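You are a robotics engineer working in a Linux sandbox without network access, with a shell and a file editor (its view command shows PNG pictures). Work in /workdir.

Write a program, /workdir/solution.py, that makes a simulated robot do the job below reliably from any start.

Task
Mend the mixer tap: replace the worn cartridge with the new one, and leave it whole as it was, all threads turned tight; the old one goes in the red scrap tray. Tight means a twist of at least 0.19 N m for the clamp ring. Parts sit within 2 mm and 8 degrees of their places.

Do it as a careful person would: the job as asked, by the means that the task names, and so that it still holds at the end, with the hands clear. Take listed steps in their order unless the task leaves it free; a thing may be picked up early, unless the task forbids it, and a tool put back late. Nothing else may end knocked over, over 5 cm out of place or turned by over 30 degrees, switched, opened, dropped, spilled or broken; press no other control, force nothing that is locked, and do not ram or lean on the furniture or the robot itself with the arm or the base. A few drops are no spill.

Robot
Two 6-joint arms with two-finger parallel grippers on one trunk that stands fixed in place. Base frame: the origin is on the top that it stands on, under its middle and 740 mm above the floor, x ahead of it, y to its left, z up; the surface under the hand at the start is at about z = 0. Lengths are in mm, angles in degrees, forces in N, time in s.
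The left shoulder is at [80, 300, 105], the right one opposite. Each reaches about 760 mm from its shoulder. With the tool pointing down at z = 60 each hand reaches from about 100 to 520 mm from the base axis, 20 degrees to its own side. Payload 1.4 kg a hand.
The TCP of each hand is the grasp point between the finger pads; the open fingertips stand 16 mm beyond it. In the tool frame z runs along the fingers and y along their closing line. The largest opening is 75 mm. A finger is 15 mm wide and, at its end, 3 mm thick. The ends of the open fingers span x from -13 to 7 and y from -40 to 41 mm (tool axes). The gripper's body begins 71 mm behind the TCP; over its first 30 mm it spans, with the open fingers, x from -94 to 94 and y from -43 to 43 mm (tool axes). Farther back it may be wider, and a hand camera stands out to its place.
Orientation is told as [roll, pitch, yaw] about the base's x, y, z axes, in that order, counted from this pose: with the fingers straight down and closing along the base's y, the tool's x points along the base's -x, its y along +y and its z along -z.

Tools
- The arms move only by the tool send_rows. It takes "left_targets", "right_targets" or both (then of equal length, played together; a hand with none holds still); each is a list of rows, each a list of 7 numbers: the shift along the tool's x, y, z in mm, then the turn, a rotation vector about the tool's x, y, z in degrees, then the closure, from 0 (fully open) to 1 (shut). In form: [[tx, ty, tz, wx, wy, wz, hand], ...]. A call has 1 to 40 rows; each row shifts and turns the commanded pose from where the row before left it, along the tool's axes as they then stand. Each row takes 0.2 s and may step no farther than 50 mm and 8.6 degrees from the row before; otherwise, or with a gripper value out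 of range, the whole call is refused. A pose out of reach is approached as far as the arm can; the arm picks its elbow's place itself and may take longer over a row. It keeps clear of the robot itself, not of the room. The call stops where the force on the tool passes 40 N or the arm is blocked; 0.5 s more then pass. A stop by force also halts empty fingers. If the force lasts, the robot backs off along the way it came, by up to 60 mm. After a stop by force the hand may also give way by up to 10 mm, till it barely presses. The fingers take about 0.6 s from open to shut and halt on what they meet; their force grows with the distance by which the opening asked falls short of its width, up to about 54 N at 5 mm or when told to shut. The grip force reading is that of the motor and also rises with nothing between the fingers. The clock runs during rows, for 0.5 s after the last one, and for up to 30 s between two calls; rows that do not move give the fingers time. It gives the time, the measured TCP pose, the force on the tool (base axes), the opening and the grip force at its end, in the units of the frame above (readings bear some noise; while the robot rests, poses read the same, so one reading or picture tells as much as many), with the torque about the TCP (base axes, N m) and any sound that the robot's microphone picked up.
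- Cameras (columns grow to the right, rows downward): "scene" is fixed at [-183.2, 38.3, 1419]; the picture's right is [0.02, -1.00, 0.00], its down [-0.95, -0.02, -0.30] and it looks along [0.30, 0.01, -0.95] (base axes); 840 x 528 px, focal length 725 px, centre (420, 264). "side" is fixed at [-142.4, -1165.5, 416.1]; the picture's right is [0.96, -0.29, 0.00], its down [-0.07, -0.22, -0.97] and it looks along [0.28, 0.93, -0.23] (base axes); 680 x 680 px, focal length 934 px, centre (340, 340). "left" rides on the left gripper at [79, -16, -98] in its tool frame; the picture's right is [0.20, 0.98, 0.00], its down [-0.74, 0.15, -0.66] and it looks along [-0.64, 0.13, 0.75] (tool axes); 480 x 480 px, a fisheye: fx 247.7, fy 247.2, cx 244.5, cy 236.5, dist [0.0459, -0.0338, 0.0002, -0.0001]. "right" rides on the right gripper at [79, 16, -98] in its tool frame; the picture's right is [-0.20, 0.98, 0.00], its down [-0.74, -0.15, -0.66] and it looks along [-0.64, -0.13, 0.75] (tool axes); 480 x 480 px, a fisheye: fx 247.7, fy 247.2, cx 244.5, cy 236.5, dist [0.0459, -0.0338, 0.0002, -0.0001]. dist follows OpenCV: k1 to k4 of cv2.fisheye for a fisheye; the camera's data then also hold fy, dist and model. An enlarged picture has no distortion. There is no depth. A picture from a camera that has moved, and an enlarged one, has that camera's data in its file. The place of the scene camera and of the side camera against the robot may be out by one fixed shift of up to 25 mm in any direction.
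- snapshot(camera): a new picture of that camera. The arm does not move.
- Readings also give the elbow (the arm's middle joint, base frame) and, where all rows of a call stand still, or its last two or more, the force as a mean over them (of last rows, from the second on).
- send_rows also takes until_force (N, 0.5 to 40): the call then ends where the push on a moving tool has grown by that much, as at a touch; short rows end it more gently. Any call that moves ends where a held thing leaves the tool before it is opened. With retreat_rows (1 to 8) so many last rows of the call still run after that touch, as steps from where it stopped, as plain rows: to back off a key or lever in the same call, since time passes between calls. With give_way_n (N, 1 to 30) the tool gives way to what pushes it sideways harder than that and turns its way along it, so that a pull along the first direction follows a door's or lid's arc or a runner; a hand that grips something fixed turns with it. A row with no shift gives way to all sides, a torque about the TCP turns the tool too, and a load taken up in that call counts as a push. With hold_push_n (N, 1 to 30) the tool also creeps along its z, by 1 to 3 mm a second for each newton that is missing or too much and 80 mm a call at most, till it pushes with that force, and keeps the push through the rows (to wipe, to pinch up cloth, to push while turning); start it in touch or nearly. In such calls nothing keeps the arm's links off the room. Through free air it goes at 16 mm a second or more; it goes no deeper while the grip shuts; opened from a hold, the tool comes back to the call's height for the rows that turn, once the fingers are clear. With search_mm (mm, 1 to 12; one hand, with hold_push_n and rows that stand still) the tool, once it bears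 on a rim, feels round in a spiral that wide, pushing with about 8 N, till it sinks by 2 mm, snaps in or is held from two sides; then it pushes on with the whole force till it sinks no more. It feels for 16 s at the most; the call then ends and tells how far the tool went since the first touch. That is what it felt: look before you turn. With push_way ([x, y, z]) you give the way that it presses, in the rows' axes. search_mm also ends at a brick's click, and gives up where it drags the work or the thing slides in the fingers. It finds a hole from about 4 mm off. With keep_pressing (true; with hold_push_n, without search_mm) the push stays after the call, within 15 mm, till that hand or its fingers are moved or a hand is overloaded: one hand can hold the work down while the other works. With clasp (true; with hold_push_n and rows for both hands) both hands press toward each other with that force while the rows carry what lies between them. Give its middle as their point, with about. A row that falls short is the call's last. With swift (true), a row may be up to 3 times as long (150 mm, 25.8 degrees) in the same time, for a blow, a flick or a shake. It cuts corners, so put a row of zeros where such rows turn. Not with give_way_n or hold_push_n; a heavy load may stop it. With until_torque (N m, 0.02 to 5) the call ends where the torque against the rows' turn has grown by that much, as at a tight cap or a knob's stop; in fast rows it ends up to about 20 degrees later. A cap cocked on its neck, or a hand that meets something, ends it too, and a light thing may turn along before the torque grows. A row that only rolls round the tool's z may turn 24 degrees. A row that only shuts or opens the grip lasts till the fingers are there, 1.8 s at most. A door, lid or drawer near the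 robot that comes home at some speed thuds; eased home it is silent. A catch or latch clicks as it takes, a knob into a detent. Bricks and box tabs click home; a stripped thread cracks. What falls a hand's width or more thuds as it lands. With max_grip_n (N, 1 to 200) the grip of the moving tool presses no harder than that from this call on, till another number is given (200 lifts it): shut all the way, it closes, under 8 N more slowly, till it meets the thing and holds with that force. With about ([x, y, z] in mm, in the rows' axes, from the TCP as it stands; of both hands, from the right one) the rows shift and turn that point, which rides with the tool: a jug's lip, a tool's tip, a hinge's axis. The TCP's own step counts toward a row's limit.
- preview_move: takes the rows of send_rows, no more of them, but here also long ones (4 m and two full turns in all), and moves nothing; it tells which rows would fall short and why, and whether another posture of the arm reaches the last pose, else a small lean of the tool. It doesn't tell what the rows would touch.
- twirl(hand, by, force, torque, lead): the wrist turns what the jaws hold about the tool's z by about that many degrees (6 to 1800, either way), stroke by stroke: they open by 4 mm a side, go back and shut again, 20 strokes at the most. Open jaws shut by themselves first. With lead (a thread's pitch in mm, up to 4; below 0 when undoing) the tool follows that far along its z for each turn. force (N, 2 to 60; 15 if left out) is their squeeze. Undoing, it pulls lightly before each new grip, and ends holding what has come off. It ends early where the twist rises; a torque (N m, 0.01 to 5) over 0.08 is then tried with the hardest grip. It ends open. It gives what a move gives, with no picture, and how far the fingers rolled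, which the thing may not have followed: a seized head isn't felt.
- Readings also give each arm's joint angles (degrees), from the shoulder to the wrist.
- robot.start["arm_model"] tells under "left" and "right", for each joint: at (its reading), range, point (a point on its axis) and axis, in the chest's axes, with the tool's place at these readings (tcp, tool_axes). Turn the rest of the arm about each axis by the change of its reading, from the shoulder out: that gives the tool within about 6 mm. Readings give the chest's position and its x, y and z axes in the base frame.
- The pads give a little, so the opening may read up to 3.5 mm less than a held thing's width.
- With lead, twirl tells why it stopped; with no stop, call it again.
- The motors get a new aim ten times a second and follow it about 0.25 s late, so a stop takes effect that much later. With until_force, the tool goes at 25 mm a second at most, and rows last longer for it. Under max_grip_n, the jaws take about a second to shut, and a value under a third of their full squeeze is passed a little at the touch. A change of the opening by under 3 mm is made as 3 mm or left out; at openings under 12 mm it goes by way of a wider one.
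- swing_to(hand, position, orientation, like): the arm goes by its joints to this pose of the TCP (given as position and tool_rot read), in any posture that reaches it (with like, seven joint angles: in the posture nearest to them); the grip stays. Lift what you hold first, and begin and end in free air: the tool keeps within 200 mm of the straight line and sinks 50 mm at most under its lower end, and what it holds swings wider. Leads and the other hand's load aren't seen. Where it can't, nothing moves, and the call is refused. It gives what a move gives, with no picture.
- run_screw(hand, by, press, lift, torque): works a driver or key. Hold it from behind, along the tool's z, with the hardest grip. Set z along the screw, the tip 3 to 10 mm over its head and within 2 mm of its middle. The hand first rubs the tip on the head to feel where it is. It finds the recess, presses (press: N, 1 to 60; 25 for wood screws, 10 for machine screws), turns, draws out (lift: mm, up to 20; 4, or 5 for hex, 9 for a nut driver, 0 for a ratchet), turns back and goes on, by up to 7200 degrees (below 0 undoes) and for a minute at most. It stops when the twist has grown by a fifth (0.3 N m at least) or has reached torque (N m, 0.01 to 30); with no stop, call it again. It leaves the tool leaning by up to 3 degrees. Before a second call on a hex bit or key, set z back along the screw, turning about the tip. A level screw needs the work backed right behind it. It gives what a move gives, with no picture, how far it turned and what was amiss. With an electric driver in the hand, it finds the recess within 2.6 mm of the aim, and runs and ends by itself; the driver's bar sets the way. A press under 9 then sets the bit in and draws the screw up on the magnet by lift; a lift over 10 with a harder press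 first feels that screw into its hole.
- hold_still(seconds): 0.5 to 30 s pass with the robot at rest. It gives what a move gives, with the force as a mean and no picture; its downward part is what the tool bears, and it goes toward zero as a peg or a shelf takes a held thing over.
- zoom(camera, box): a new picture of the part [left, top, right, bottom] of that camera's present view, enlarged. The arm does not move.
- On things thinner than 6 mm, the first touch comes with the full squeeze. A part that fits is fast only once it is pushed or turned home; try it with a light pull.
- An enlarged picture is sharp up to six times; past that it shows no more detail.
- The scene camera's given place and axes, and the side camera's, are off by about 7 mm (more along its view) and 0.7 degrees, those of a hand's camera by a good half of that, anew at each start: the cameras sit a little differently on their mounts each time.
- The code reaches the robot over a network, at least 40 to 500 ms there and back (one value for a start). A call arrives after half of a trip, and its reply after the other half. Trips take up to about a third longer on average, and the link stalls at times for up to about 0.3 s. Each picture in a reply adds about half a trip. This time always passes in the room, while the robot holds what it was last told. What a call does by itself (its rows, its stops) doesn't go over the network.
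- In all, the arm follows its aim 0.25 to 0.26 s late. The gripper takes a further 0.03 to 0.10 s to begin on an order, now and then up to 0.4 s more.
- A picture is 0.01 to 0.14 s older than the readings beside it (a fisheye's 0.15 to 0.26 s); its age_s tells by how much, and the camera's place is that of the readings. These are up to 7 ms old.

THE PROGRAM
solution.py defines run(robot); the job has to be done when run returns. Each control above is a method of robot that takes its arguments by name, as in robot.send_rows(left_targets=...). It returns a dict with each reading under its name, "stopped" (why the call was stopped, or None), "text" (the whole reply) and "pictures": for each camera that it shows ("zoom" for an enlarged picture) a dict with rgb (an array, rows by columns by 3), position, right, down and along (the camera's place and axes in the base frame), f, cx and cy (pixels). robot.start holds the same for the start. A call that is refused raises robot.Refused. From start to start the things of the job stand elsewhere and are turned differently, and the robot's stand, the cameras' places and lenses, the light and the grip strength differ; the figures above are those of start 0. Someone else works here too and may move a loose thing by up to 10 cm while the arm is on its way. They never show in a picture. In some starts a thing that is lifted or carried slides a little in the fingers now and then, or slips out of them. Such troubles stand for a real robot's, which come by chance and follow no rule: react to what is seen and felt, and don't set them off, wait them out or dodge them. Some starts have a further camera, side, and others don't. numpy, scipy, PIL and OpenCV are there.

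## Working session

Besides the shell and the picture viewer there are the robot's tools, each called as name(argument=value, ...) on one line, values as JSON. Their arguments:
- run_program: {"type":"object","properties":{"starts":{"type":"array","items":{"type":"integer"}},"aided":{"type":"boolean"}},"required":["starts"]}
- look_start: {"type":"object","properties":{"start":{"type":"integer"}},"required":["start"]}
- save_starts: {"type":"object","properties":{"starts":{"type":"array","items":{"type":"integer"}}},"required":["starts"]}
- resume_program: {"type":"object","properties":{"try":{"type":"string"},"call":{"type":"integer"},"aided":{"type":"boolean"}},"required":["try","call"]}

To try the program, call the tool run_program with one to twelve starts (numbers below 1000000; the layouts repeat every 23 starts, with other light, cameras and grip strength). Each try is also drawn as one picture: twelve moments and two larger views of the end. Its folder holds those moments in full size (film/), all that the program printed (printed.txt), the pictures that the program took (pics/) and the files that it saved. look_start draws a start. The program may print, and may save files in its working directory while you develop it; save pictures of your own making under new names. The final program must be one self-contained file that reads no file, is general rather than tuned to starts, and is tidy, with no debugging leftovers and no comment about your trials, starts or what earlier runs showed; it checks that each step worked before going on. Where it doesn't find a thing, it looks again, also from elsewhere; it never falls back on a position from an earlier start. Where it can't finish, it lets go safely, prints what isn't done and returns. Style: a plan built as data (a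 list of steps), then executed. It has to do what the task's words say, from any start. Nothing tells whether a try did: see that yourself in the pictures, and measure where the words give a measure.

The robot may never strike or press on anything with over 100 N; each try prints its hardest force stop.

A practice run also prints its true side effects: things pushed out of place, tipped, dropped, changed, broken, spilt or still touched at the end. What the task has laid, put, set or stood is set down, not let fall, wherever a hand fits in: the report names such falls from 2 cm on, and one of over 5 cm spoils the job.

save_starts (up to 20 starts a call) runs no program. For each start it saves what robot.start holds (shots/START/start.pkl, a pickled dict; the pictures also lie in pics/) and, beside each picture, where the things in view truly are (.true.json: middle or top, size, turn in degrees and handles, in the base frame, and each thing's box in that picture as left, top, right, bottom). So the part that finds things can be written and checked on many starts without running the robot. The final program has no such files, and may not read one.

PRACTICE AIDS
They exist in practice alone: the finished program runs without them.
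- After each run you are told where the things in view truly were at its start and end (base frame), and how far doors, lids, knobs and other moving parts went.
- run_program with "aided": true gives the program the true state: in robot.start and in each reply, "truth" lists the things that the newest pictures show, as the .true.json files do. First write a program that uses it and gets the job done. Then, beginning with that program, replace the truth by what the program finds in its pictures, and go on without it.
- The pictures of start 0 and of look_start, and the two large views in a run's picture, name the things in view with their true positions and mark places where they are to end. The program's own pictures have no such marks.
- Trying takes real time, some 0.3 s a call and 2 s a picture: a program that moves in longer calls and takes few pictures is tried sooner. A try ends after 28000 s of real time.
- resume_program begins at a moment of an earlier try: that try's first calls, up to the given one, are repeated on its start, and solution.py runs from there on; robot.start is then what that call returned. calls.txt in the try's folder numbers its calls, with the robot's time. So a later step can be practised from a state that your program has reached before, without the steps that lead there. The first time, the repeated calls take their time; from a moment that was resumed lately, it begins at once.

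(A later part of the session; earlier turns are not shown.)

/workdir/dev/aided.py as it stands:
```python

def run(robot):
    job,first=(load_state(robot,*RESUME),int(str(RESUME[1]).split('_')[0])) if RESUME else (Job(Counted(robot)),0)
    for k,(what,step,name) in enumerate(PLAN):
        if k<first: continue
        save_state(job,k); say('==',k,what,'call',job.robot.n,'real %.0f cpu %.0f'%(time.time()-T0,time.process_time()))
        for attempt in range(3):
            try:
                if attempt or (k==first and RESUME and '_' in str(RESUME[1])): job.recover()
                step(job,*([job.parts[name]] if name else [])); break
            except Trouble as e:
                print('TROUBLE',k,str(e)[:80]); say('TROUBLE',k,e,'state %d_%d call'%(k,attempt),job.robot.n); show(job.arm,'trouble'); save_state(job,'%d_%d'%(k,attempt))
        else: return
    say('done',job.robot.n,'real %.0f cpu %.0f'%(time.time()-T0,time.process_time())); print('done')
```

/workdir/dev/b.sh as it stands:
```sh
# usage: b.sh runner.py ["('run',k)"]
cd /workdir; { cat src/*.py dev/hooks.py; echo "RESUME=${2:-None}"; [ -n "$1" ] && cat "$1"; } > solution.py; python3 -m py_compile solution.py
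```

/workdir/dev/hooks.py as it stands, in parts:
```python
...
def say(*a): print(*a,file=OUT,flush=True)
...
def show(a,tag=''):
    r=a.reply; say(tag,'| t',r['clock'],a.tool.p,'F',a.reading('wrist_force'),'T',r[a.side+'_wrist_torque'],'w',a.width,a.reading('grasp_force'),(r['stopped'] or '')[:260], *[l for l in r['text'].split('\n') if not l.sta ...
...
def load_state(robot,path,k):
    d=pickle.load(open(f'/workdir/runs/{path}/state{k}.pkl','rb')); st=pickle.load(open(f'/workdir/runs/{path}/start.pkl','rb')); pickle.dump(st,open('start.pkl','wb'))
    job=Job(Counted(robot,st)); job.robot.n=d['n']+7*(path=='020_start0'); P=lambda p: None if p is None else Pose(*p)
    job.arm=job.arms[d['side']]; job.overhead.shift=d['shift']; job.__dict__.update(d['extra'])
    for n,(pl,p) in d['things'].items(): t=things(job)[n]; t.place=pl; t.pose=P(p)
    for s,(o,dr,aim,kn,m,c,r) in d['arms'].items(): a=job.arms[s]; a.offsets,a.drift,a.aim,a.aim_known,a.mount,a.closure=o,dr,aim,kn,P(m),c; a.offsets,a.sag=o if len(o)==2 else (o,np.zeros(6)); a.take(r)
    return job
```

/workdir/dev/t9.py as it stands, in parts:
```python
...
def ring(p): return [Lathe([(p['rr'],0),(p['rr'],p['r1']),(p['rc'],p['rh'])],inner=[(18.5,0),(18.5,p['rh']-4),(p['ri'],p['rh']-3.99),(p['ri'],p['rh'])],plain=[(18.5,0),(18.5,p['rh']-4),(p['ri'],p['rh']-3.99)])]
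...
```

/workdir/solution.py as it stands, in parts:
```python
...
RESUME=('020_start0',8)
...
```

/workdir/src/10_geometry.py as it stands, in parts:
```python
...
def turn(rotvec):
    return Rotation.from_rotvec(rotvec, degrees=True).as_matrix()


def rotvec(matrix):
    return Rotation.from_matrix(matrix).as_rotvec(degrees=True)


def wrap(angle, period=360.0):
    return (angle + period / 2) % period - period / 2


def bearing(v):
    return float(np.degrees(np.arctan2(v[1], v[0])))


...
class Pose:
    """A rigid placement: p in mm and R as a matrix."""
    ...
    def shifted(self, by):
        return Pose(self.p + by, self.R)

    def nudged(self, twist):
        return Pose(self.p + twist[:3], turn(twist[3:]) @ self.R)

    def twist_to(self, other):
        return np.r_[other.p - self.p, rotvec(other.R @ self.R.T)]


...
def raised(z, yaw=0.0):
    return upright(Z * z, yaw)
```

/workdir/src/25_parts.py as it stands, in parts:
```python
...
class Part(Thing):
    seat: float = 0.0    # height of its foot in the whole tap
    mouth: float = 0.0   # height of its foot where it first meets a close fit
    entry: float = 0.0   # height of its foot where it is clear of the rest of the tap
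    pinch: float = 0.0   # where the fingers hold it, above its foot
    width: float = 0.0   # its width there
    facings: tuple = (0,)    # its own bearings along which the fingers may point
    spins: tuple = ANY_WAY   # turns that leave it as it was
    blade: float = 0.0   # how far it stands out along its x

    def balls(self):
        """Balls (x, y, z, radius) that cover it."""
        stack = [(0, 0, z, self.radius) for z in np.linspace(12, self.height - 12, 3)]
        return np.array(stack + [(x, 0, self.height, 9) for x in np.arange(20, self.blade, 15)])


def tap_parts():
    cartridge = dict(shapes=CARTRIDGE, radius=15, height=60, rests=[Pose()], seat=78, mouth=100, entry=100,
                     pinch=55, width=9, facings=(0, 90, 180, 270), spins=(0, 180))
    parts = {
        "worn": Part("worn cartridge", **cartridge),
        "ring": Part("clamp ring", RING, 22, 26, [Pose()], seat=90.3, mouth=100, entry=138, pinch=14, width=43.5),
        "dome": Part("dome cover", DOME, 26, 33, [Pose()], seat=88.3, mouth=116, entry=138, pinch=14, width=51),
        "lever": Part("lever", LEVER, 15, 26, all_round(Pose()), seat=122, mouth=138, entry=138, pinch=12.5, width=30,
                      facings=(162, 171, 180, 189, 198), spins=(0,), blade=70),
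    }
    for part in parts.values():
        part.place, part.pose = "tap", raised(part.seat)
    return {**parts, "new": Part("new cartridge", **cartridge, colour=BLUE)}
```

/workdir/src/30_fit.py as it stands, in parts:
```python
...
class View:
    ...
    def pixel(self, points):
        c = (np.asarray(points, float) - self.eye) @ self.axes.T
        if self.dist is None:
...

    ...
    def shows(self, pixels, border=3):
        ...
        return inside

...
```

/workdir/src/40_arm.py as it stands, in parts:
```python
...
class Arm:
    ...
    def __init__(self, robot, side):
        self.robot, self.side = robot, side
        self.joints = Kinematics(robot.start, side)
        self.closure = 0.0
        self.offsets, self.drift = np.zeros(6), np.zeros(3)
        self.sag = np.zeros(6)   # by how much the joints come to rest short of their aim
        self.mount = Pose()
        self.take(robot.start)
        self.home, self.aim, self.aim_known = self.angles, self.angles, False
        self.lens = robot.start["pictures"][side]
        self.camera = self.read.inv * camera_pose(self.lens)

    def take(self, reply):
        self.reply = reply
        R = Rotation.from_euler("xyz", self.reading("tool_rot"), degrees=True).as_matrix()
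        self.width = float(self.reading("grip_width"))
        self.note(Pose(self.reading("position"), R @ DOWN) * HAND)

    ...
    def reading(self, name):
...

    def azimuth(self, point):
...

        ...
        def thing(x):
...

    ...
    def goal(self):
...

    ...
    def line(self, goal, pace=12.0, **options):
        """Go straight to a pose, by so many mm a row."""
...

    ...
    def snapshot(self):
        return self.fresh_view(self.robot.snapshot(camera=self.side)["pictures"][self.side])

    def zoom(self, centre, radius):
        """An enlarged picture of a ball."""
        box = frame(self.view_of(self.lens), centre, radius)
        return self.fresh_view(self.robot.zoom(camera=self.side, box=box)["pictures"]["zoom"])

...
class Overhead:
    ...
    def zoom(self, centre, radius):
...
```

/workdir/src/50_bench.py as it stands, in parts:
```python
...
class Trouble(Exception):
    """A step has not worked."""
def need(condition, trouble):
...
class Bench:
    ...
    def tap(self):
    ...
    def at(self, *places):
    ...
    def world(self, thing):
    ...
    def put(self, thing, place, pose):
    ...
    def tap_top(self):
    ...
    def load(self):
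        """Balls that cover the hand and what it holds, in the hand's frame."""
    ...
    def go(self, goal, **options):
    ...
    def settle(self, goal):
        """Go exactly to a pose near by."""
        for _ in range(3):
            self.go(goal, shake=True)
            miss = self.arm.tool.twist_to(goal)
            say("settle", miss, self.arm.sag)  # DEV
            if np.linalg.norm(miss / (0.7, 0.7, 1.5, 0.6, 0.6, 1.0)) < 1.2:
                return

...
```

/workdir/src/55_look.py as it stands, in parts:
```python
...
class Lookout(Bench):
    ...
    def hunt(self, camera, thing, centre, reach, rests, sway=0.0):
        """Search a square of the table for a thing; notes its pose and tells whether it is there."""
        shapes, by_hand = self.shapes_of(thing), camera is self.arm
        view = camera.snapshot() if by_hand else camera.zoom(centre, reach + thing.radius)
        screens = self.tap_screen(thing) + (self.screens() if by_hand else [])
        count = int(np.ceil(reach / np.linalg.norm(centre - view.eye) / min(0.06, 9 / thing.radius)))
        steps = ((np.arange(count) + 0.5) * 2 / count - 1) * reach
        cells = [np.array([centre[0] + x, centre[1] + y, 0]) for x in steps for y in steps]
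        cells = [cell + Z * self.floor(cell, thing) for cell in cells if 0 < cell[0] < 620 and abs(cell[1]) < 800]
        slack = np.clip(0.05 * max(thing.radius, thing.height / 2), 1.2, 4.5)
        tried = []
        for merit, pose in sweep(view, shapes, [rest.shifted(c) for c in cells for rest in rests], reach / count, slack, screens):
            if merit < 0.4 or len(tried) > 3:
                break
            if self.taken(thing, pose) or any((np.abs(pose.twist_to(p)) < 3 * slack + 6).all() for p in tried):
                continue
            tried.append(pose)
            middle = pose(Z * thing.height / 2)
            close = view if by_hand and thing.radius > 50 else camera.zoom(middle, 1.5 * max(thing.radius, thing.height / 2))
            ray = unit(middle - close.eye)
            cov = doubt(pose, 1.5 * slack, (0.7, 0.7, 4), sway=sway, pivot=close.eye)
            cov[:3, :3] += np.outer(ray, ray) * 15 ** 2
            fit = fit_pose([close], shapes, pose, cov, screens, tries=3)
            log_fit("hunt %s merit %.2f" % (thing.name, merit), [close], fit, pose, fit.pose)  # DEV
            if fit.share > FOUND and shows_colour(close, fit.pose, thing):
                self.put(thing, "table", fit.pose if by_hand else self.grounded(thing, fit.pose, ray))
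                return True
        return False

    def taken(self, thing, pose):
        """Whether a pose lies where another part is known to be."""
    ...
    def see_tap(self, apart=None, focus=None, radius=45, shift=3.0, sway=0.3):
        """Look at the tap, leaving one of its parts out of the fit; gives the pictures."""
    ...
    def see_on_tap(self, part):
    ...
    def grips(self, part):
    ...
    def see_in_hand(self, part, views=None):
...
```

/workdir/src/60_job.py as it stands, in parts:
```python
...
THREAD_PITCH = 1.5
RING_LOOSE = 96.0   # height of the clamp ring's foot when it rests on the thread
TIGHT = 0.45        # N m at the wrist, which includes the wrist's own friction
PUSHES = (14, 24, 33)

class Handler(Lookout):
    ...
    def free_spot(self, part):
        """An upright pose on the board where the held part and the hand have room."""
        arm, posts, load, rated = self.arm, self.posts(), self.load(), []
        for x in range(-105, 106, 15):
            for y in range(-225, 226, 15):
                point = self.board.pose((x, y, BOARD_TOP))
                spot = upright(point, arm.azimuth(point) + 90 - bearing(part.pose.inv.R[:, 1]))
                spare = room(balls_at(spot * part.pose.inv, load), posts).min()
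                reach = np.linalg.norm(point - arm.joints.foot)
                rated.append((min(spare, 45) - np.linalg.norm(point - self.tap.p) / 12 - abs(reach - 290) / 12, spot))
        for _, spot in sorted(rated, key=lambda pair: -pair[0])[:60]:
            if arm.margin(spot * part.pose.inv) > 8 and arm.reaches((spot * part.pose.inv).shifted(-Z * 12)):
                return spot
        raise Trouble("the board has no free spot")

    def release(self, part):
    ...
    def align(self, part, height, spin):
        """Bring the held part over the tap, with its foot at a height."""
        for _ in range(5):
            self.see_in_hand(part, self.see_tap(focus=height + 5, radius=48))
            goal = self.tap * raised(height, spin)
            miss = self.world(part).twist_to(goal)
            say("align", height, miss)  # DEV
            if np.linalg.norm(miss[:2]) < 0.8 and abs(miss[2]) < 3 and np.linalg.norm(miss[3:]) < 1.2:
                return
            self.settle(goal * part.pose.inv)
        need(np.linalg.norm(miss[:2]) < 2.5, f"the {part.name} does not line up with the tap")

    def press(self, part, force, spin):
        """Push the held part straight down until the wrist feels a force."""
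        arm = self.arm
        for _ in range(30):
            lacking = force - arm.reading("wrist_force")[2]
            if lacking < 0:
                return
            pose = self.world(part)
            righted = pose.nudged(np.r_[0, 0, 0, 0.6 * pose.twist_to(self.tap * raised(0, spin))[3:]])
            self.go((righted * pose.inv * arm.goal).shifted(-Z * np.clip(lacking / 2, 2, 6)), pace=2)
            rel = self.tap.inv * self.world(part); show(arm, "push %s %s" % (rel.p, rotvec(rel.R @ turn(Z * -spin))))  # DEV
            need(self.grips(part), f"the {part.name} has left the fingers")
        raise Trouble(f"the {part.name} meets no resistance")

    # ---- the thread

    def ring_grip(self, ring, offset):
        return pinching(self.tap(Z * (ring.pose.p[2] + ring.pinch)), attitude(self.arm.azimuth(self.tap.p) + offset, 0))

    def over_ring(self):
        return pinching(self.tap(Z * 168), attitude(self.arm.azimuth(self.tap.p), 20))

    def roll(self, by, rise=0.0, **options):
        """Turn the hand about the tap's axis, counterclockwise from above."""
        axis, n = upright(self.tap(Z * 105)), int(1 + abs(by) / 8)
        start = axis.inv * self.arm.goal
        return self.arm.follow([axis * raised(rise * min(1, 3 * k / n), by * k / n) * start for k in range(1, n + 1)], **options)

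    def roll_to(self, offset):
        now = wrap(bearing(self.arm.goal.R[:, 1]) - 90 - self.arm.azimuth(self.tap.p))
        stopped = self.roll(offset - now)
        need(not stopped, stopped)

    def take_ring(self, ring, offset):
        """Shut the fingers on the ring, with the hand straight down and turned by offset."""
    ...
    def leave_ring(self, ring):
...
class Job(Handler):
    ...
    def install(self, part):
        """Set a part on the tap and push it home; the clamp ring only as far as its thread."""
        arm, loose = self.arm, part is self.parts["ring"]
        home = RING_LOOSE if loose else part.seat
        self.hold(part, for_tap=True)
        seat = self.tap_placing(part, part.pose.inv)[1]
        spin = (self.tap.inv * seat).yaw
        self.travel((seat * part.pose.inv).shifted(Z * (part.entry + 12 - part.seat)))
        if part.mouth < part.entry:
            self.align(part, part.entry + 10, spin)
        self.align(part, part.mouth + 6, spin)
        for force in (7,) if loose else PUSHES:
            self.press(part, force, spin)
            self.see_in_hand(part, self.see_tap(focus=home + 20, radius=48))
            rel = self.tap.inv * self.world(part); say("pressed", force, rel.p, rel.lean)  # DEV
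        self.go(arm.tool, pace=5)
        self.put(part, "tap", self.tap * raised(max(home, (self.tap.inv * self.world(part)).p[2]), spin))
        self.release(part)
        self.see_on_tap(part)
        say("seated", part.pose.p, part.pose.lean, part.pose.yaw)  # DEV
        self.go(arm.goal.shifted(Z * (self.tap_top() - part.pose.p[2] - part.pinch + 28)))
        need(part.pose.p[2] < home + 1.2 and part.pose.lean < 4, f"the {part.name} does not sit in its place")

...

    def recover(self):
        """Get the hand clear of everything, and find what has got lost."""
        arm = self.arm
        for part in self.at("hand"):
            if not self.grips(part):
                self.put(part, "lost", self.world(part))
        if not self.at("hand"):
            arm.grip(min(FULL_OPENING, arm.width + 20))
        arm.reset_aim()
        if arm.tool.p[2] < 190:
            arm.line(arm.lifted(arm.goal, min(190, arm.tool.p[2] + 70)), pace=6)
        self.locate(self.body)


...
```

View /workdir/runs/023_start0/film.png

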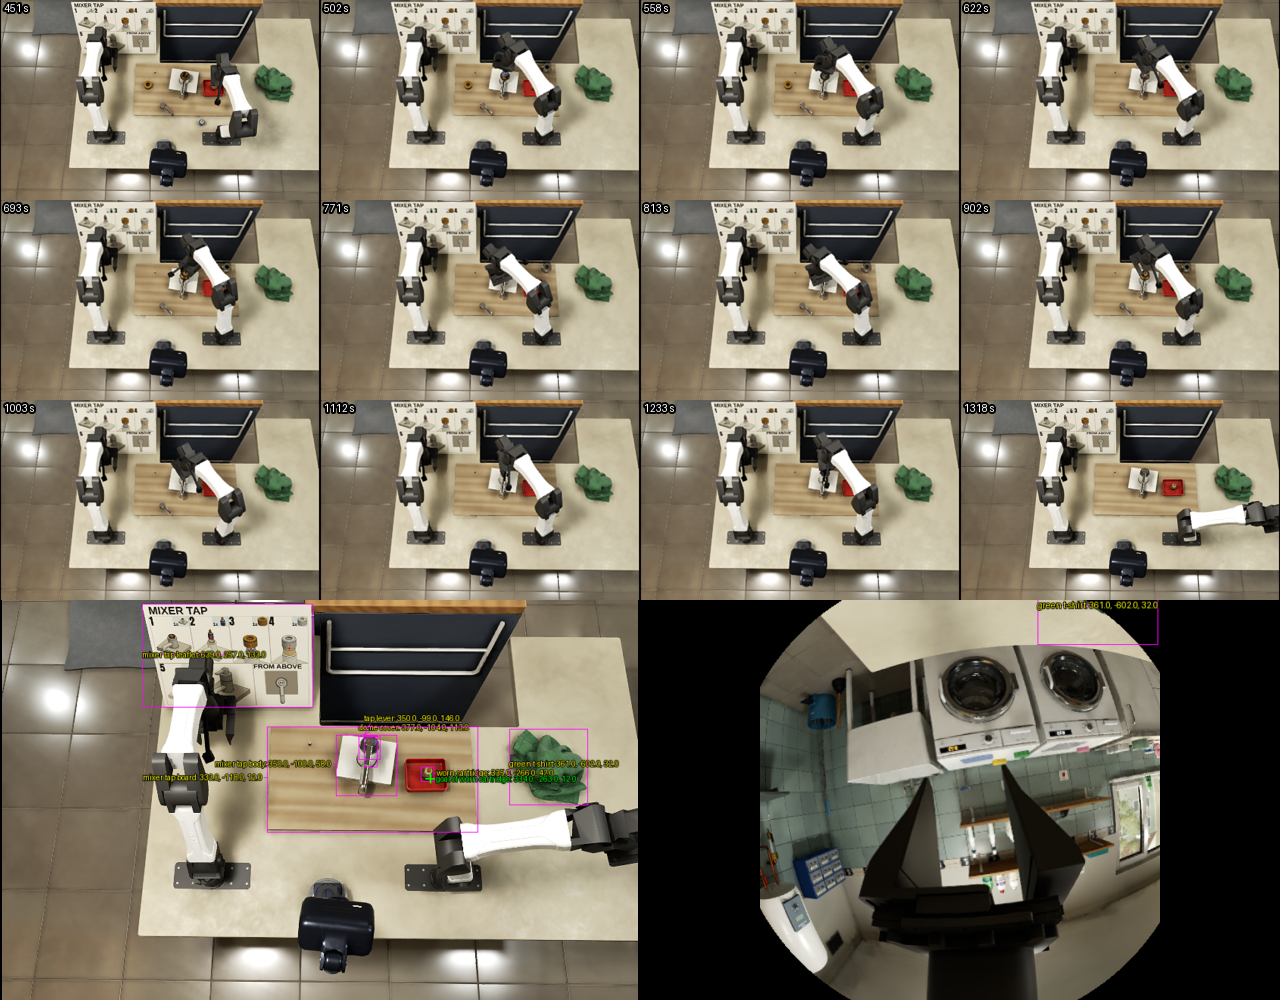

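```bash
cd /workdir && awk '/^== 12/{f=1} f' runs/023_start0/log.txt | grep -v "^settle\|^travel\|^slot" | awk '/^push/&&!/heard/{n++; if(n%4) next} {print}' | sed 's/stopped in row.*//; s/ | t [0-9.]*//' | cut -c1-150 | sed -n 20,100p;  grep -c "^settle" runs/023_start0/log.txt; grep "^settle" runs/023_start0/log.txt | sed -n 8,30p
```

```text
  #97 lever in hand 0.80 n 414 moved [ 0. -0.  0. -0. -0.  0.]
align 144 [-0.3  0.2 -0.4 -0.2  0.1 -0. ]
push [  0.3   0.2 123. ] [ 0.  -0.1  0. ] [ 369.4 -106.3  151.3] F [1.2 0.6 3.6] T [-0.01, 0.0, -0.02] w 28.8 54.1 
push [  0.4  -0.1 121. ] [-0.7  0.8  0.1] [ 369.1 -106.2  149.2] F [-2.1 -1.6  8.4] T [-0.13, 0.03, 0.01] w 28.8 53.9 
push [ -0.1   0.1 119.6] [-0.4  0.4  0.1] [ 369.6 -106.4  147.8] F [-3.  -2.7 10. ] T [-0.1, 0.0, 0.0] w 28.8 54.0 
push [  0.7  -0.6 118.9] [-0.1  0.2  0.1] [ 369.  -105.5  147.2] F [-2.3 -3.  15.1] T [-0.1, 0.04, 0.02] w 28.8 53.8 
      TRUE 588 tap lever [ 348. -101.  147.  -99.    1.]
  #98 tap 0.89 n 382 moved [-1.   0.7 -3.4 -0.2  0.1 -0.2]
  #99 lever in hand 0.78 n 394 moved [-0.9  0.1  0.5  0.1  0.1  0.1]
pressed 14 [  0.5   0.2 123.1] 0.5000633103228043
      call 590 send_rows None ['heard: snap']
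push [  0.7   0.6 121.9] [-0.3  0.2  0.3] [ 368.9 -106.   146.3] F [-5.8 -1.8 15.2] T [-0.35, -0.15, -0.02] w 28.8 53.7  heard: snap
push [ -0.1   1.1 120.2] [-0.2  0.5  0.1] [ 369.4 -106.6  144.5] F [-6.4 -4.  20. ] T [-0.28, -0.11, -0.05] w 28.8 53.8 
push [ -0.4   0.8 116.9] [0.  0.2 0. ] [ 369.8 -106.2  141.4] F [-6.6 -2.5 22.7] T [-0.29, -0.1, 0.0] w 28.8 53.8 
      TRUE 601 mixer tap body [ 348. -100.   58.  -99.    0.]
  #100 tap 0.92 n 387 moved [ 1.2 -0.7 -5.8 -0.2  0.8 -0.3]
  #101 lever in hand 0.83 n 392 moved [-0.3  0.   0.4 -0.4 -0.2  0.1]
pressed 24 [  1.2   0.6 122.6] 1.0881370070276208
push [  1.8   0.4 120.5] [-0.1  0.7  0.5] [ 369.5 -106.2  138.8] F [-7.7 -3.7 26.3] T [-0.38, -0.14, -0.01] w 28.8 54.0 
push [  1.8   0.3 119.3] [-0.2  0.4  0.3] [ 369.5 -106.2  137.7] F [-8.1 -2.6 33.4] T [-0.32, -0.15, 0.1] w 28.8 53.6 
  #102 tap 0.90 n 376 moved [-0.7  0.2 -2.6 -0.1  0.4  0. ]
  #103 lever in hand 0.80 n 392 moved [ 0.1 -0.   0.1 -0.5 -0.3  0.2]
pressed 33 [  1.3   0.5 122.5] 1.05156860248153
      TRUE 613 new cartridge [ 376. -104.  116.  -99.    0.]
  #104 tap 0.88 n 357 moved [ 2.4  0.4 10.2  0.5 -0.8  0. ]
  #105 lever on tap 0.80 n 460 moved [-2.4 -0.1 -9.9 -0.2 -1.6  0.6]
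seated [  2.2   0.5 123.4] 1.5692716970653466 0.6071644569523699
TROUBLE 12 the lever does not sit in its place state 12_0 call 615
trouble [ 368.4 -107.2  182.2] F [-1.4 -1.5 -2.5] T [0.01, -0.02, -0.02] w 49.8 0.0 
grip lever ease 13.2 tilt 20 off -22
  #106 tap 0.86 n 506 moved [-0.3 -0.2  1.4 -0.  -0.6  0.3]
  #107 lever on tap 0.85 n 476 moved [ 0.1 -0.1 -0.4  0.1  0.8  0.2]
  #108 tap 0.89 n 467 moved [ 0.6 -0.8  0.5 -0.   0.   0.1]
  #109 lever on tap 0.84 n 481 moved [ 0.2 -0.  -0.1 -0.1 -0.1 -0.1]
gripped [ 371.4 -106.9  150.9] F [0.9 0.  0.5] T [0.21, 0.06, 0.0] w 28.8 54.3 
      call 632 send_rows None ['heard: pop']
lifted [ 372.5 -106.4  188.6] F [-0.3  0.8 -2. ] T [0.02, -0.03, 0.0] w 28.8 53.8  heard: pop
      TRUE 633 tap lever [ 350. -100.  182.  -99.    2.]
  #110 lever in hand 0.82 n 243 moved [ 0.4  0.2 -0.9  1.2 -2.4 -0. ]
      TRUE 635 tap lever [ 350. -101.  174.  -99.    0.]
  #111 tap 0.82 n 564 moved [-0.1  0.  -0.5  0.1  0.1 -0.1]
  #112 lever in hand 0.80 n 429 moved [-0.9  0.   0.5  0.3  0.1 -0.1]
align 144 [ 1.3  1.1 -7.8 -0.1 -0.2 -0.1]
      TRUE 640 tap lever [ 352. -100.  167.  -99.    0.]
  #113 tap 0.81 n 521 moved [-0.5  0.6  0.5 -0.1 -0.1  0.1]
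  #114 lever in hand 0.78 n 413 moved [ 1.8 -0.1 -1.1 -0.5 -1.1 -0. ]
align 144 [-2.3  0.6  1.1  0.4  0.8  0.1]
  #115 tap 0.80 n 539 moved [ 0.2 -0.2 -0.4  0.1  0.1  0. ]
  #116 lever in hand 0.78 n 418 moved [-0.8 -0.   0.2 -0.1 -1.4  3.5]
align 144 [-0.2 -0.   0.1  0.3  1.3 -3.4]
  #117 tap 0.79 n 492 moved [-0.3  0.4  1.  -0.1 -0.2 -0.6]
  #118 lever in hand 0.76 n 405 moved [-0.4  0.   0.2 -0.1  0.   0.2]
align 144 [ 0.6 -0.2  3.7 -0.1 -0.5 -0.6]
  #119 tap 0.80 n 509 moved [-0.5  0.6 -0.5 -0.   0.   0.2]
  #120 lever in hand 0.79 n 417 moved [-0.   0.  -0.   0.   0.2  0.1]
align 144 [-0.3  1.2  0.4  0.1 -0.2  0.2]
push [  0.7  -0.  123.4] [ 0.1 -0.3 -0. ] [ 372.3 -104.4  153.4] F [2.1 1.4 2.4] T [-0.03, -0.01, -0.01] w 28.8 54.1 
push [  0.7  -0.1 121.3] [-0.8  1.   0.1] [ 371.7 -104.6  151.1] F [-2.  -0.9  6.9] T [-0.04, 0.04, -0.02] w 28.8 54.1 
push [  0.8  -0.2 120.4] [-0.2  0.2  0.3] [ 371.9 -104.4  150.3] F [-2.9 -2.6 10.5] T [-0.06, -0.04, 0.0] w 28.8 53.8 
      TRUE 673 clamp ring [ 376. -104.  111.  -75.    0.]
      TRUE 673 dome cover [ 376. -104.  113.  -99.    0.]
      TRUE 673 tap lever [ 349. -100.  147. -100.    1.]
  #121 tap 0.86 n 432 moved [-0.3  0.3 -3.3 -0.1  0.2  0. ]
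  #122 lever in hand 0.78 n 387 moved [ 0.1 -0.   0.  -0.1 -0.2 -0. ]
pressed 14 [  0.6   0.2 123.1] 0.6444373489862117
      call 675 send_rows None ['heard: snap']
push [  1.    0.2 121.8] [-0.1  0.8  0.1] [ 371.3 -104.2  148.4] F [-2.  -0.6 16. ] T [-0.38, 0.08, -0.06] w 28.8 53.7  heard: snap
push [  0.2   1.2 121.3] [-0.1  0.7 -0.1] [ 372.  -105.3  147.9] F [-4.1 -3.  16.1] T [-0.06, -0.04, -0.08] w 28.8 53.8 
push [  0.3   1.1 120.4] [-0.3  0.6 -0.1] [ 371.9 -105.3  147. ] F [-4.6 -1.5 21.3] T [-0.25, 0.01, -0.05] w 28.8 53.5 
  #123 tap 0.83 n 425 moved [ 0.8 -0.5 -1.8  0.2  0.2 -0.1]
  #124 lever in hand 0.77 n 384 moved [-0.2  0.   0.2  0.  -0.3  0.3]
pressed 24 [  1.3   0.5 122.3] 0.8795734533776017
push [  1.7   0.7 117.6] [0.2 0.5 0.3] [ 371.7 -105.1  142.2] F [-3.9 -0.9 25.6] T [-0.35, -0.04, -0.06] w 28.8 53.9 
push [  1.8   0.5 115.2] [-0.3  0.4  0.2] [ 371.6 -105.   139.9] F [-6.8 -3.3 28.7] T [-0.4, -0.11, -0.11] w 28.8 53.9 
push [  1.4   0.1 114.3] [-0.5  0.3  0.1] [ 372.1 -104.8  139. ] F [-8.5 -3.  30.6] T [-0.44, -0.16, -0.03] w 28.8 53.8 
  #125 tap 0.86 n 431 moved [-0.8  0.1 -7.5 -0.4  1.   0. ]
  #126 lever in hand 0.80 n 386 moved [-0.5  0.   0.6 -0.5  0.8 -0.7]
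pressed 33 [  1.7   0.4 122.4] 0.49397089248151366
  #127 tap 0.92 n 412 moved [ 2.1 -0.4 11.5  0.4 -1.   0.7]
  #128 lever on tap 0.87 n 457 moved [ -2.3  -0.2 -11.    0.1  -0.7  -1.4]
seated [  2.    0.5 123. ] 0.7581325993297354 -1.4420139096701179
76
settle [ 0.1 -0.3  0.1  0.2  0.  -0.2] [-0.3 -0.3 -0.7 -0.2 -0.4 -0.1]
settle [ 0.5  0.5  0.9  0.2  0.  -0. ] [-0.3 -0.2 -1.  -0.  -0.5 -0. ]
settle [ 0.   0.7 -2.6 -0.1  0.3 -0. ] [-0.3  0.1 -0.8 -0.2 -0.5  0.1]
settle [-0.  -0.3 -1.1 -0.1  0.3 -0. ] [-0.3  0.2 -0.8 -0.1 -0.6  0.1]
settle [ 0.   1.2  2.5  0.2 -0.6  0.1] [-0.1 -0.1 -0.9 -0.2 -0.4  0.1]
settle [-0.7 -0.   0.5 -0.  -0.2  0.1] [-0.  -0.3 -0.7 -0.3 -0.3  0.1]
settle [-0.3  1.8  3.6  0.7 -0.4  0.4] [ 0.1  0.  -0.6  0.  -0.1 -0.1]
settle [-0.5  0.9  1.3  0.4  0.1  0. ] [ 0.1 -0.1 -0.8  0.1 -0.4 -0.1]
settle [-0.1  0.  -0.8 -0.1  0.2 -0. ] [ 0.1  0.1 -0.9  0.2 -0.5 -0.1]
settle [ 0.1 -0.9 -1.7 -0.2  0.1  0. ] [ 0.   0.1 -0.6  0.1 -0.4 -0.1]
settle [ 1.1 -0.4  0.8  0.1 -0.2 -0.1] [-0.1  0.1 -0.6  0.  -0.3 -0.2]
settle [-0.4 -0.9 -0.9 -0.3  0.2  0. ] [-0.1  0.1 -0.5  0.1 -0.2 -0.2]
settle [-0.8  0.6  1.4  0.1  0.1  0.1] [-0.   0.1 -0.7  0.3 -0.3 -0.2]
settle [ 0.2  0.4 -0.   0.  -0.1  0. ] [ 0.   0.1 -0.8  0.3 -0.2 -0.1]
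settle [-0.4 -0.9  1.   0.  -0.2 -0.1] [-0.  -0.1 -0.6  0.3 -0.2 -0.1]
settle [ 0.1  0.5  0.5  0.2 -0.2 -0.1] [ 0.  -0.2 -0.6  0.1 -0.2  0.1]
settle [ 0.9 -0.4  0.3 -0.1  0.   0.1] [-0.1 -0.1 -0.8  0.3 -0.1 -0.1]
settle [ 0.4 -0.7 -2.1 -0.2  0.3 -0.1] [-0.2  0.1 -0.7  0.2 -0.1 -0.1]
settle [ 0.9  0.5 -0.5 -0.   0.  -0.1] [-0.2  0.4 -0.9  0.3 -0.1 -0. ]
settle [-1.2 -0.3  0.9  0.2  0.   0.3] [-0.2  0.  -0.7  0.3 -0.3 -0.3]
settle [ 0.3  0.2  1.1  0.4 -0.1 -0.2] [-0.3 -0.1 -0.8  0.2 -0.5 -0.2]
settle [-0.2 -0.4  0.9 -0.2  0.1  0.1] [-0.3 -0.  -1.   0.5 -0.3 -0.2]
settle [-0.   0.3  0.2 -0.   0.1  0.2] [-0.2  0.  -1.1  0.6 -0.4 -0.3]
```

```bash
cd /workdir
cat > dev/e15.py <<'EOF'


def run(robot):
    job=load_state(robot,*RESUME); arm=job.arm; ring=job.parts['ring']
    def st(tag): say(tag,'yaw %.1f'%bearing(arm.tool.R[:,1]),'z %.1f'%arm.tool.p[2],'F',arm.reading('wrist_force'),'T',arm.reply[arm.side+'_wrist_torque'],arm.reply['stopped'] or '')
    def tr(tag):
        r=job.robot.snapshot(camera=arm.side); say(tag,[(t['name'][:8],t['centre'],t['yaw'],t.get('tilt')) for t in r['truth'] if t['name'] in('clamp ring','mixer tap body','mixer tap board')])
    job.take_ring(ring,0); tr('start')
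    for k in range(12): job.roll(2.5); st('undo')
    tr('undone')
    for k in range(40):
        job.roll(-2.5); st('do')
        if k%6==5: tr('   ')
        if arm.reading('wrist_torque')[2]>1.3: break
    tr('over')
    job.go(arm.tool); tr('eased')
    for k in range(14):
        if arm.line(arm.goal.shifted(Z*5),pace=2): break
        st('pull')
        if k%3==2: tr('   ')
        if arm.reading('wrist_force')[2]<-33: break
    tr('pulled')
EOF
sh dev/b.sh dev/e15.py "('023_start0',11)"; grep -n "^447\|^44[5-9]" runs/023_start0/calls.txt; python3 -c "
import pickle
d=pickle.load(open('runs/023_start0/state11.pkl','rb')); print(d['n'], d['arms']['right'][-1]['clock'], d['arms']['right'][-1].keys())"
```

```text
445:445 896.9 s snapshot
446:446 897.7 s zoom
447:447 900.6 s send_rows
448:448 902.2 s send_rows
449:449 902.9 s preview_move
447 900.6 dict_keys(['stopped', 'text', 'clock', 'left_position', 'left_tool_rot', 'left_wrist_force', 'left_wrist_torque', 'left_grip_width', 'left_grasp_force', 'left_joint angles', 'left_elbow', 'right_position', 'right_tool_rot', 'right_wrist_force', 'right_wrist_torque', 'right_grip_width', 'right_grasp_force', 'right_joint angles', 'right_elbow', "right joints allow a turn about the tool's z of", 'chest position', 'chest axes'])
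```

resume_program(try="023_start0", call=447, aided=true)

```text
start 0: the program ran to its end; ended at 990 s after 81 calls; force stops 0; side effects: mt new is still touched; picture: runs/024_start0/film.png
truly, at the start (base frame, mm): mixer tap body middle [343.0, -104.0, 58.0], turned -99.0 degrees; new cartridge middle [141.0, -197.0, 30.0], turned 145.0 degrees; dome cover middle [370.0, -108.0, 113.0], turned -99.0 degrees; tap lever middle [343.0, -104.0, 146.0], turned -99.0 degrees; scrap top [331.0, -265.0, 12.0], turned 91.0 degrees; red scrap tray middle [331.0, -265.0, 22.0], turned 91.0 degrees; mixer tap board middle [330.0, -120.0, 12.0], turned -90.0 degrees; mixer tap leaflet middle [639.0, 257.0, 133.0], turned -90.0 degrees; green t-shirt middle [361.0, -602.0, 32.0], its own corners (two of the hem, then the upper outer ends) [[365.0, -681.0, 1.0], [357.0, -609.0, 1.0], [459.0, -553.0, 1.0], [284.0, -657.0, 1.0]], the middle of its top edge [383.0, -518.0, 5.0], 20% lying open
truly, at the end (base frame, mm): mixer tap body middle [345.0, -102.0, 58.0], turned -100.0 degrees; new cartridge middle [372.0, -107.0, 116.0], turned -104.0 degrees; clamp ring middle [372.0, -107.0, 111.0], turned -73.0 degrees; dome cover middle [449.0, -344.0, 25.0], turned -142.0 degrees; tap lever middle [210.0, -10.0, 23.0], turned -46.0 degrees; worn cartridge middle [333.0, -267.0, 42.0], turned -89.0 degrees; scrap top [332.0, -264.0, 12.0], turned 91.0 degrees; mixer tap board middle [331.0, -119.0, 12.0], turned -90.0 degrees; red scrap tray middle [332.0, -264.0, 22.0], turned 91.0 degrees; mixer tap leaflet middle [639.0, 257.0, 133.0], turned -90.0 degrees
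```

```bash
cd /workdir; grep -v "^  #\|^settle\|^travel\|TRUE" runs/024_start0/log.txt | sed 's/mixer ta/t/g' | cut -c1-190
```

```text
on ring | t 918.6 [ 371.  -109.   123.4] F [ 0.8  0.8 -0.3] T [0.08, 0.07, -0.15] w 42.3 54.5 
start [('t', [345.0, -102.0, 58.0], -99.0, 0), ('clamp ri', [372.0, -106.0, 111.0], -73.0, 0), ('t', [331.0, -119.0, 12.0], -90.0, 0)]
undo yaw 121.8 z 123.5 F [-1.6 -1.5 -0.6] T [0.06, 0.01, -0.35] 
undo yaw 123.5 z 123.7 F [1.  1.1 0.7] T [-0.07, 0.0, -0.36] 
undo yaw 126.0 z 123.8 F [1.  1.8 0.8] T [-0.02, 0.05, -0.36] 
undo yaw 128.5 z 123.8 F [1.9 0.7 1.6] T [0.0, -0.06, -0.38] 
undo yaw 131.4 z 123.7 F [-0.2 -0.3  0.7] T [0.04, -0.14, -0.38] 
undo yaw 133.9 z 123.8 F [ 0.   0.2 -0.5] T [0.09, -0.15, -0.26] 
undo yaw 136.7 z 123.7 F [ 0.6 -0.2 -0.1] T [-0.02, -0.25, -0.28] 
undo yaw 138.9 z 123.9 F [0.  2.1 1. ] T [-0.09, -0.32, -0.22] 
undo yaw 142.2 z 123.9 F [3.1 1.4 3.3] T [-0.06, 0.0, -0.21] 
undo yaw 144.9 z 124.0 F [2.  0.8 1.1] T [0.09, -0.22, -0.17] 
undo yaw 147.7 z 123.9 F [2.9 2.  2.6] T [-0.2, -0.01, -0.12] 
undo yaw 150.4 z 123.9 F [0.6 0.9 0.3] T [-0.12, -0.48, -0.07] 
undone [('t', [345.0, -102.0, 58.0], -99.0, 0), ('clamp ri', [372.0, -107.0, 111.0], -44.0, 0), ('t', [331.0, -119.0, 12.0], -90.0, 0)]
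do yaw 149.8 z 123.8 F [0.5 0.5 0.7] T [0.11, 0.1, 0.02] 
do yaw 148.3 z 123.6 F [ 2.4 -0.4 -0.4] T [0.1, 0.39, 0.11] 
do yaw 146.0 z 123.7 F [0.2 0.1 2.4] T [0.05, 0.18, 0.13] 
do yaw 143.2 z 123.7 F [ 0.6 -0.5  0.1] T [0.03, 0.24, 0.18] 
do yaw 141.0 z 123.7 F [-1.2 -0.6  0.5] T [0.06, 0.26, 0.17] 
do yaw 138.8 z 123.7 F [ 0.1 -2.2  0.2] T [0.13, 0.42, 0.21] 
    [('t', [345.0, -102.0, 58.0], -99.0, 0), ('clamp ri', [372.0, -106.0, 111.0], -54.0, 0), ('t', [331.0, -119.0, 12.0], -90.0, 0)]
do yaw 136.5 z 123.6 F [-2.6 -1.4 -0.5] T [0.09, -0.14, 0.25] 
do yaw 134.0 z 123.6 F [-2.8 -1.2  0. ] T [0.11, -0.08, 0.26] 
do yaw 132.0 z 123.7 F [ 0.7 -0.4  0. ] T [0.02, 0.27, 0.28] 
do yaw 129.7 z 123.7 F [-1.3 -1.3 -0.1] T [0.09, -0.05, 0.34] 
do yaw 127.4 z 123.6 F [-1.4 -0.4  0.1] T [0.07, 0.0, 0.35] 
do yaw 124.9 z 123.4 F [-2.6 -2.1  0.9] T [0.07, 0.14, 0.31] 
    [('t', [345.0, -102.0, 58.0], -99.0, 0), ('clamp ri', [372.0, -106.0, 111.0], -68.0, 0), ('t', [331.0, -119.0, 12.0], -90.0, 0)]
do yaw 122.5 z 123.6 F [-0.2  0.   0. ] T [-0.02, 0.09, 0.4] 
do yaw 120.1 z 123.6 F [-1.9 -0.6 -0.4] T [0.05, 0.11, 0.36] 
do yaw 119.1 z 123.6 F [-1.2 -0.3 -0.3] T [0.07, 0.0, 0.63] 
do yaw 117.7 z 123.4 F [-0.9 -2.   0.3] T [0.13, 0.19, 0.85] 
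do yaw 116.8 z 123.5 F [1.9 0.6 3.5] T [0.13, 0.1, 0.96] 
do yaw 114.6 z 123.4 F [ 0.3 -1.2  1.5] T [0.18, 0.04, 1.07] 
    [('t', [345.0, -102.0, 58.0], -99.0, 0), ('clamp ri', [372.0, -106.0, 111.0], -73.0, 0), ('t', [331.0, -119.0, 12.0], -90.0, 0)]
do yaw 112.0 z 123.9 F [1.4 1.1 0.6] T [0.05, 0.0, 1.02] 
do yaw 109.0 z 123.7 F [ 0.2 -0.8  0.2] T [0.15, -0.14, 0.86] 
do yaw 104.7 z 123.5 F [-0.5 -0.8  0.2] T [0.28, -0.09, 0.59] 
do yaw 103.4 z 123.5 F [-1.4 -2.   0.7] T [0.4, -0.05, 0.8] 
do yaw 98.0 z 123.8 F [-0.9  1.1  0.4] T [0.1, -0.05, 0.38] 
do yaw 96.3 z 123.9 F [1.8 0.4 2.2] T [0.03, 0.11, 0.58] 
    [('t', [345.0, -102.0, 58.0], -99.0, 0), ('clamp ri', [372.0, -106.0, 111.0], -73.0, 0), ('t', [331.0, -119.0, 12.0], -90.0, 0)]
do yaw 95.3 z 123.9 F [-0.2  1.5  0.6] T [0.02, -0.05, 0.8] 
do yaw 93.3 z 124.0 F [ 0.9 -0.3  1.1] T [0.01, -0.1, 0.8] 
do yaw 92.0 z 123.9 F [0.4 0.6 1.3] T [0.15, -0.06, 1.02] 
do yaw 89.4 z 123.9 F [0.5 1.2 2.1] T [-0.07, -0.05, 1.0] 
do yaw 85.6 z 123.8 F [0.7 0.2 0.8] T [0.04, -0.05, 0.83] 
do yaw 83.5 z 123.9 F [1.  1.6 0.6] T [0.04, -0.06, 0.78] 
    [('t', [345.0, -102.0, 58.0], -100.0, 0), ('clamp ri', [372.0, -106.0, 111.0], -74.0, 0), ('t', [331.0, -119.0, 12.0], -90.0, 0)]
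do yaw 80.2 z 124.0 F [0.  3.  1.7] T [-0.09, -0.01, 0.7] 
do yaw 76.2 z 123.7 F [-2.9  1.7  0.8] T [-0.06, -0.07, 0.37] 
do yaw 74.3 z 123.9 F [-1.5  2.1 -1.3] T [-0.15, 0.06, 0.62] 
do yaw 72.8 z 124.0 F [-2.7  2.3 -0.6] T [-0.13, -0.05, 0.68] 
do yaw 70.0 z 124.1 F [-1.9  0.8 -1.3] T [0.24, -0.1, 0.62] 
do yaw 68.1 z 124.1 F [-2.7  0.9 -0.6] T [0.03, -0.04, 0.81] 
    [('t', [345.0, -102.0, 58.0], -100.0, 0), ('clamp ri', [372.0, -106.0, 111.0], -74.0, 0), ('t', [331.0, -119.0, 12.0], -90.0, 0)]
do yaw 66.6 z 124.3 F [-0.3  1.5  0.8] T [-0.07, -0.02, 1.03] 
do yaw 62.0 z 123.9 F [-4.2  1.5 -1.6] T [-0.11, -0.08, 0.52] 
do yaw 58.3 z 124.6 F [-1.4  3.6  0.1] T [-0.12, 0.03, 0.42] 
do yaw 56.6 z 124.8 F [-0.3  3.6  1.3] T [-0.14, 0.01, 0.5] 
over [('t', [345.0, -102.0, 58.0], -100.0, 0), ('clamp ri', [372.0, -107.0, 111.0], -74.0, 0), ('t', [331.0, -119.0, 12.0], -90.0, 0)]
eased [('t', [345.0, -102.0, 58.0], -100.0, 0), ('clamp ri', [372.0, -107.0, 111.0], -74.0, 0), ('t', [331.0, -119.0, 12.0], -90.0, 0)]
pull yaw 57.0 z 124.8 F [-3.  -1.5 -4.8] T [0.27, -0.1, 0.1] 
pull yaw 57.1 z 126.1 F [-4.7 -1.4 -8.8] T [0.4, -0.08, 0.02] 
pull yaw 57.1 z 126.8 F [ -4.3  -1.  -10.2] T [0.38, -0.06, 0.09] 
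    [('t', [345.0, -102.0, 58.0], -100.0, 0), ('clamp ri', [372.0, -107.0, 111.0], -74.0, 0), ('t', [331.0, -119.0, 12.0], -90.0, 0)]
pull yaw 57.2 z 127.9 F [ -3.8   0.1 -12.2] T [0.32, -0.02, 0.13] 
      call 527 send_rows stopped in row 3 (right hand): the held thing left the tool; the commanded pose is now the measured one []
pulled [('t', [345.0, -102.0, 58.0], -100.0, 0), ('clamp ri', [372.0, -107.0, 111.0], -73.0, 0), ('t', [331.0, -119.0, 12.0], -90.0, 0)]
```

```bash
cd /workdir
python3 - <<'EOF'
p='src/40_arm.py'; s=open(p).read()
s=s.replace("""        self.mount = Pose()
""","""        self.mount, self.snapped = Pose(), False
""")
s=s.replace('''    def take(self, reply):
        self.reply = reply
''','''    def listen(self, reply):
        self.snapped |= any(line.startswith("heard") and "snap" in line for line in reply["text"].splitlines())
        return reply

    def take(self, reply):
        self.reply = self.listen(reply)
''')
s=s.replace("self.robot.snapshot(camera=self.side)[","self.listen(self.robot.snapshot(camera=self.side))[")
s=s.replace("self.robot.zoom(camera=self.side, box=box)[","self.listen(self.robot.zoom(camera=self.side, box=box))[")
open(p,'w').write(s)

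p='src/25_parts.py'; s=open(p).read()
s=s.replace('''    blade: float = 0.0   # how far it stands out along its x
''','''    blade: float = 0.0   # how far it stands out along its x
    snaps: bool = False  # whether it goes home with a snap
''')
s=s.replace("pinch=14, width=51)","pinch=14, width=51, snaps=True)").replace("spins=(0,), blade=70)","spins=(0,), blade=70, snaps=True)")
open(p,'w').write(s)

p='src/50_bench.py'; s=open(p).read()
s=s.replace("(0.7, 0.7, 1.5, 0.6, 0.6, 1.0)","(0.8, 0.8, 2.0, 0.7, 0.7, 1.2)")
open(p,'w').write(s)

p='src/55_look.py'; s=open(p).read()
s=s.replace('''            if self.taken(thing, pose) or any((np.abs(pose.twist_to(p)) < 3 * slack + 6).all() for p in tried):
                continue
            tried.append(pose)
            middle = pose(Z * thing.height / 2)
''','''            middle = pose(Z * thing.height / 2)
            again = any((np.abs(pose.twist_to(p)) < 3 * slack + 6).all() for p in tried)
            if again or self.taken(thing, pose) or not view.shows(view.pixel(middle)):
                continue
            tried.append(pose)
''')
open(p,'w').write(s)

p='src/60_job.py'; s=open(p).read()
s=s.replace("range(-105, 106, 15)","range(-90, 91, 15)").replace("range(-225, 226, 15)","range(-210, 211, 15)")
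s=s.replace("np.linalg.norm(miss[:2]) < 0.8 and","np.linalg.norm(miss[:2]) < 0.9 and")
s=s.replace("TIGHT = 0.45        # N m at the wrist, which includes the wrist's own friction\n",
"FIRM, AT_STOP = 0.35, 0.6   # N m at the wrist, which include the wrist's own friction\n")
a=s.index("    def press(self"); b=s.index("    # ---- the thread")
s=s[:a]+'''    def press(self, part, force, spin):
        """Push the held part down, keeping it upright, until the wrist feels a force or the part snaps in."""
        arm = self.arm
        for _ in range(30):
            felt, pose = arm.reading("wrist_force"), self.world(part)
            if felt[2] > force or arm.snapped:
                return
            give = 0.25 * (felt[:2] - felt[:2].clip(-3, 3))
            righting = 0.6 * pose.twist_to(self.tap * raised(0, spin))[3:]
            pushed = pose.nudged(np.r_[give, -np.clip((force - felt[2]) / 2, 3, 6), righting])
            self.go(pushed * pose.inv * arm.goal, pace=2)
            rel = self.tap.inv * self.world(part); show(arm, "push %s %s" % (rel.p, rotvec(rel.R @ turn(Z * -spin))))  # DEV
            need(self.grips(part), f"the {part.name} has left the fingers")
        raise Trouble(f"the {part.name} meets no resistance")

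    def push_home(self, part, home, forces, spin):
        """Push the held part onto the tap, by harder and harder forces until it is home, and let go."""
        tap, self.arm.snapped = self.tap, False
        for force in forces:
            self.press(part, force, spin)
            self.see_in_hand(part, self.see_tap(focus=home + 20, radius=48))
            reached = self.tap.inv * self.world(part)
            say("pressed", force, reached.p, reached.lean)  # DEV
            if self.arm.snapped if part.snaps else reached.p[2] < home + 0.7:
                break
        self.body.pose = tap  # the loaded arm bends, which made the tap seem lower
        self.go(tap * reached * part.pose.inv, pace=4)
        self.put(part, "tap", tap * reached)
        self.release(part)

'''+s[b:]
a=s.index("        for force in (7,) if loose"); b=s.index("    def recover(self)")
s=s[:a]+'''        self.push_home(part, home, (7,) if loose else PUSHES, spin)
        self.see_on_tap(part)
        say("seated", part.pose.p, part.pose.lean, part.pose.yaw)  # DEV
        self.go(arm.goal.shifted(Z * (self.tap_top() - part.pose.p[2] - part.pinch + 28)))
        need(part.pose.p[2] < home + 1.8 and part.pose.lean < 4, f"the {part.name} does not sit in its place")
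        need(arm.snapped or not part.snaps, f"the {part.name} has not snapped home")

    def tighten(self, ring):
        """Screw the ring down until it meets its stop, or stays firm while the fingers slip."""
        arm = self.arm
        for _ in range(18):
            self.take_ring(ring, 82)
            stopped = self.roll(-150, rise=-6, until_torque=0.2)
            show(arm, "done up z %.2f yaw %.0f" % (ring.pose.p[2], bearing(arm.tool.R[:, 1])))  # DEV
            ring.pose = raised(max(ring.seat, ring.pose.p[2] - THREAD_PITCH * 0.4))
            twists = []
            while stopped and len(twists) < 18 and max(twists, default=0) < AT_STOP and self.rolled() > -85:
                self.roll(-3)
                twists.append(arm.reading("wrist_torque")[2])
                show(arm, "twist yaw %.1f" % bearing(arm.tool.R[:, 1]))  # DEV
            if max(twists, default=0) > AT_STOP or sum(twist > FIRM for twist in twists) > 10:
                self.roll(4)
                self.leave_ring(ring)
                need(ring.pose.p[2] < ring.seat + 1, "the clamp ring has jammed on its thread")
                for part in self.at("tap"):
                    part.pose = raised(part.seat)
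                return
        raise Trouble("the clamp ring does not come tight")

'''+s[b:]
s=s.replace('''    def roll_to(self, offset):
        now = wrap(bearing(self.arm.goal.R[:, 1]) - 90 - self.arm.azimuth(self.tap.p))
        stopped = self.roll(offset - now)
''','''    def rolled(self):
        return wrap(bearing(self.arm.goal.R[:, 1]) - 90 - self.arm.azimuth(self.tap.p))

    def roll_to(self, offset):
        stopped = self.roll(offset - self.rolled())
''')
open(p,'w').write(s)
p='dev/hooks.py'; s=open(p).read()
s=s.replace("+7*(path=='020_start0')","")
open(p,'w').write(s)
EOF
sh dev/b.sh dev/aided.py; python3 -c "
import pickle
s=pickle.load(open('shots/0/start.pkl','rb')); print(s.keys()); print(s['text'][-300:])"
```

```text
dict_keys(['stopped', 'text', 'clock', 'left_position', 'left_tool_rot', 'left_wrist_force', 'left_wrist_torque', 'left_grip_width', 'left_grasp_force', 'left_joint angles', 'left_elbow', 'right_position', 'right_tool_rot', 'right_wrist_force', 'right_wrist_torque', 'right_grip_width', 'right_grasp_force', 'right_joint angles', 'right_elbow', 'chest position', 'chest axes', 'pictures', 'arm_model'])
 [-0.2, 0.3, -0.3]
right_wrist_torque: [-0.02, 0.02, -0.04]
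right_grip_width: 75.0
right_grasp_force: 0.1
right_joint angles: [0.5, 25.3, 0.0, 73.7, 81.5, 89.6, 0.7]
right_elbow: [193.0, -299.0, 344.0]
chest position: [0.0, -0.0, 105.0]
chest axes: [[1.0, 0.0, 0.0], [0.0, 1.0, 0.0], [0.0, 0.0, 1.0]]
```

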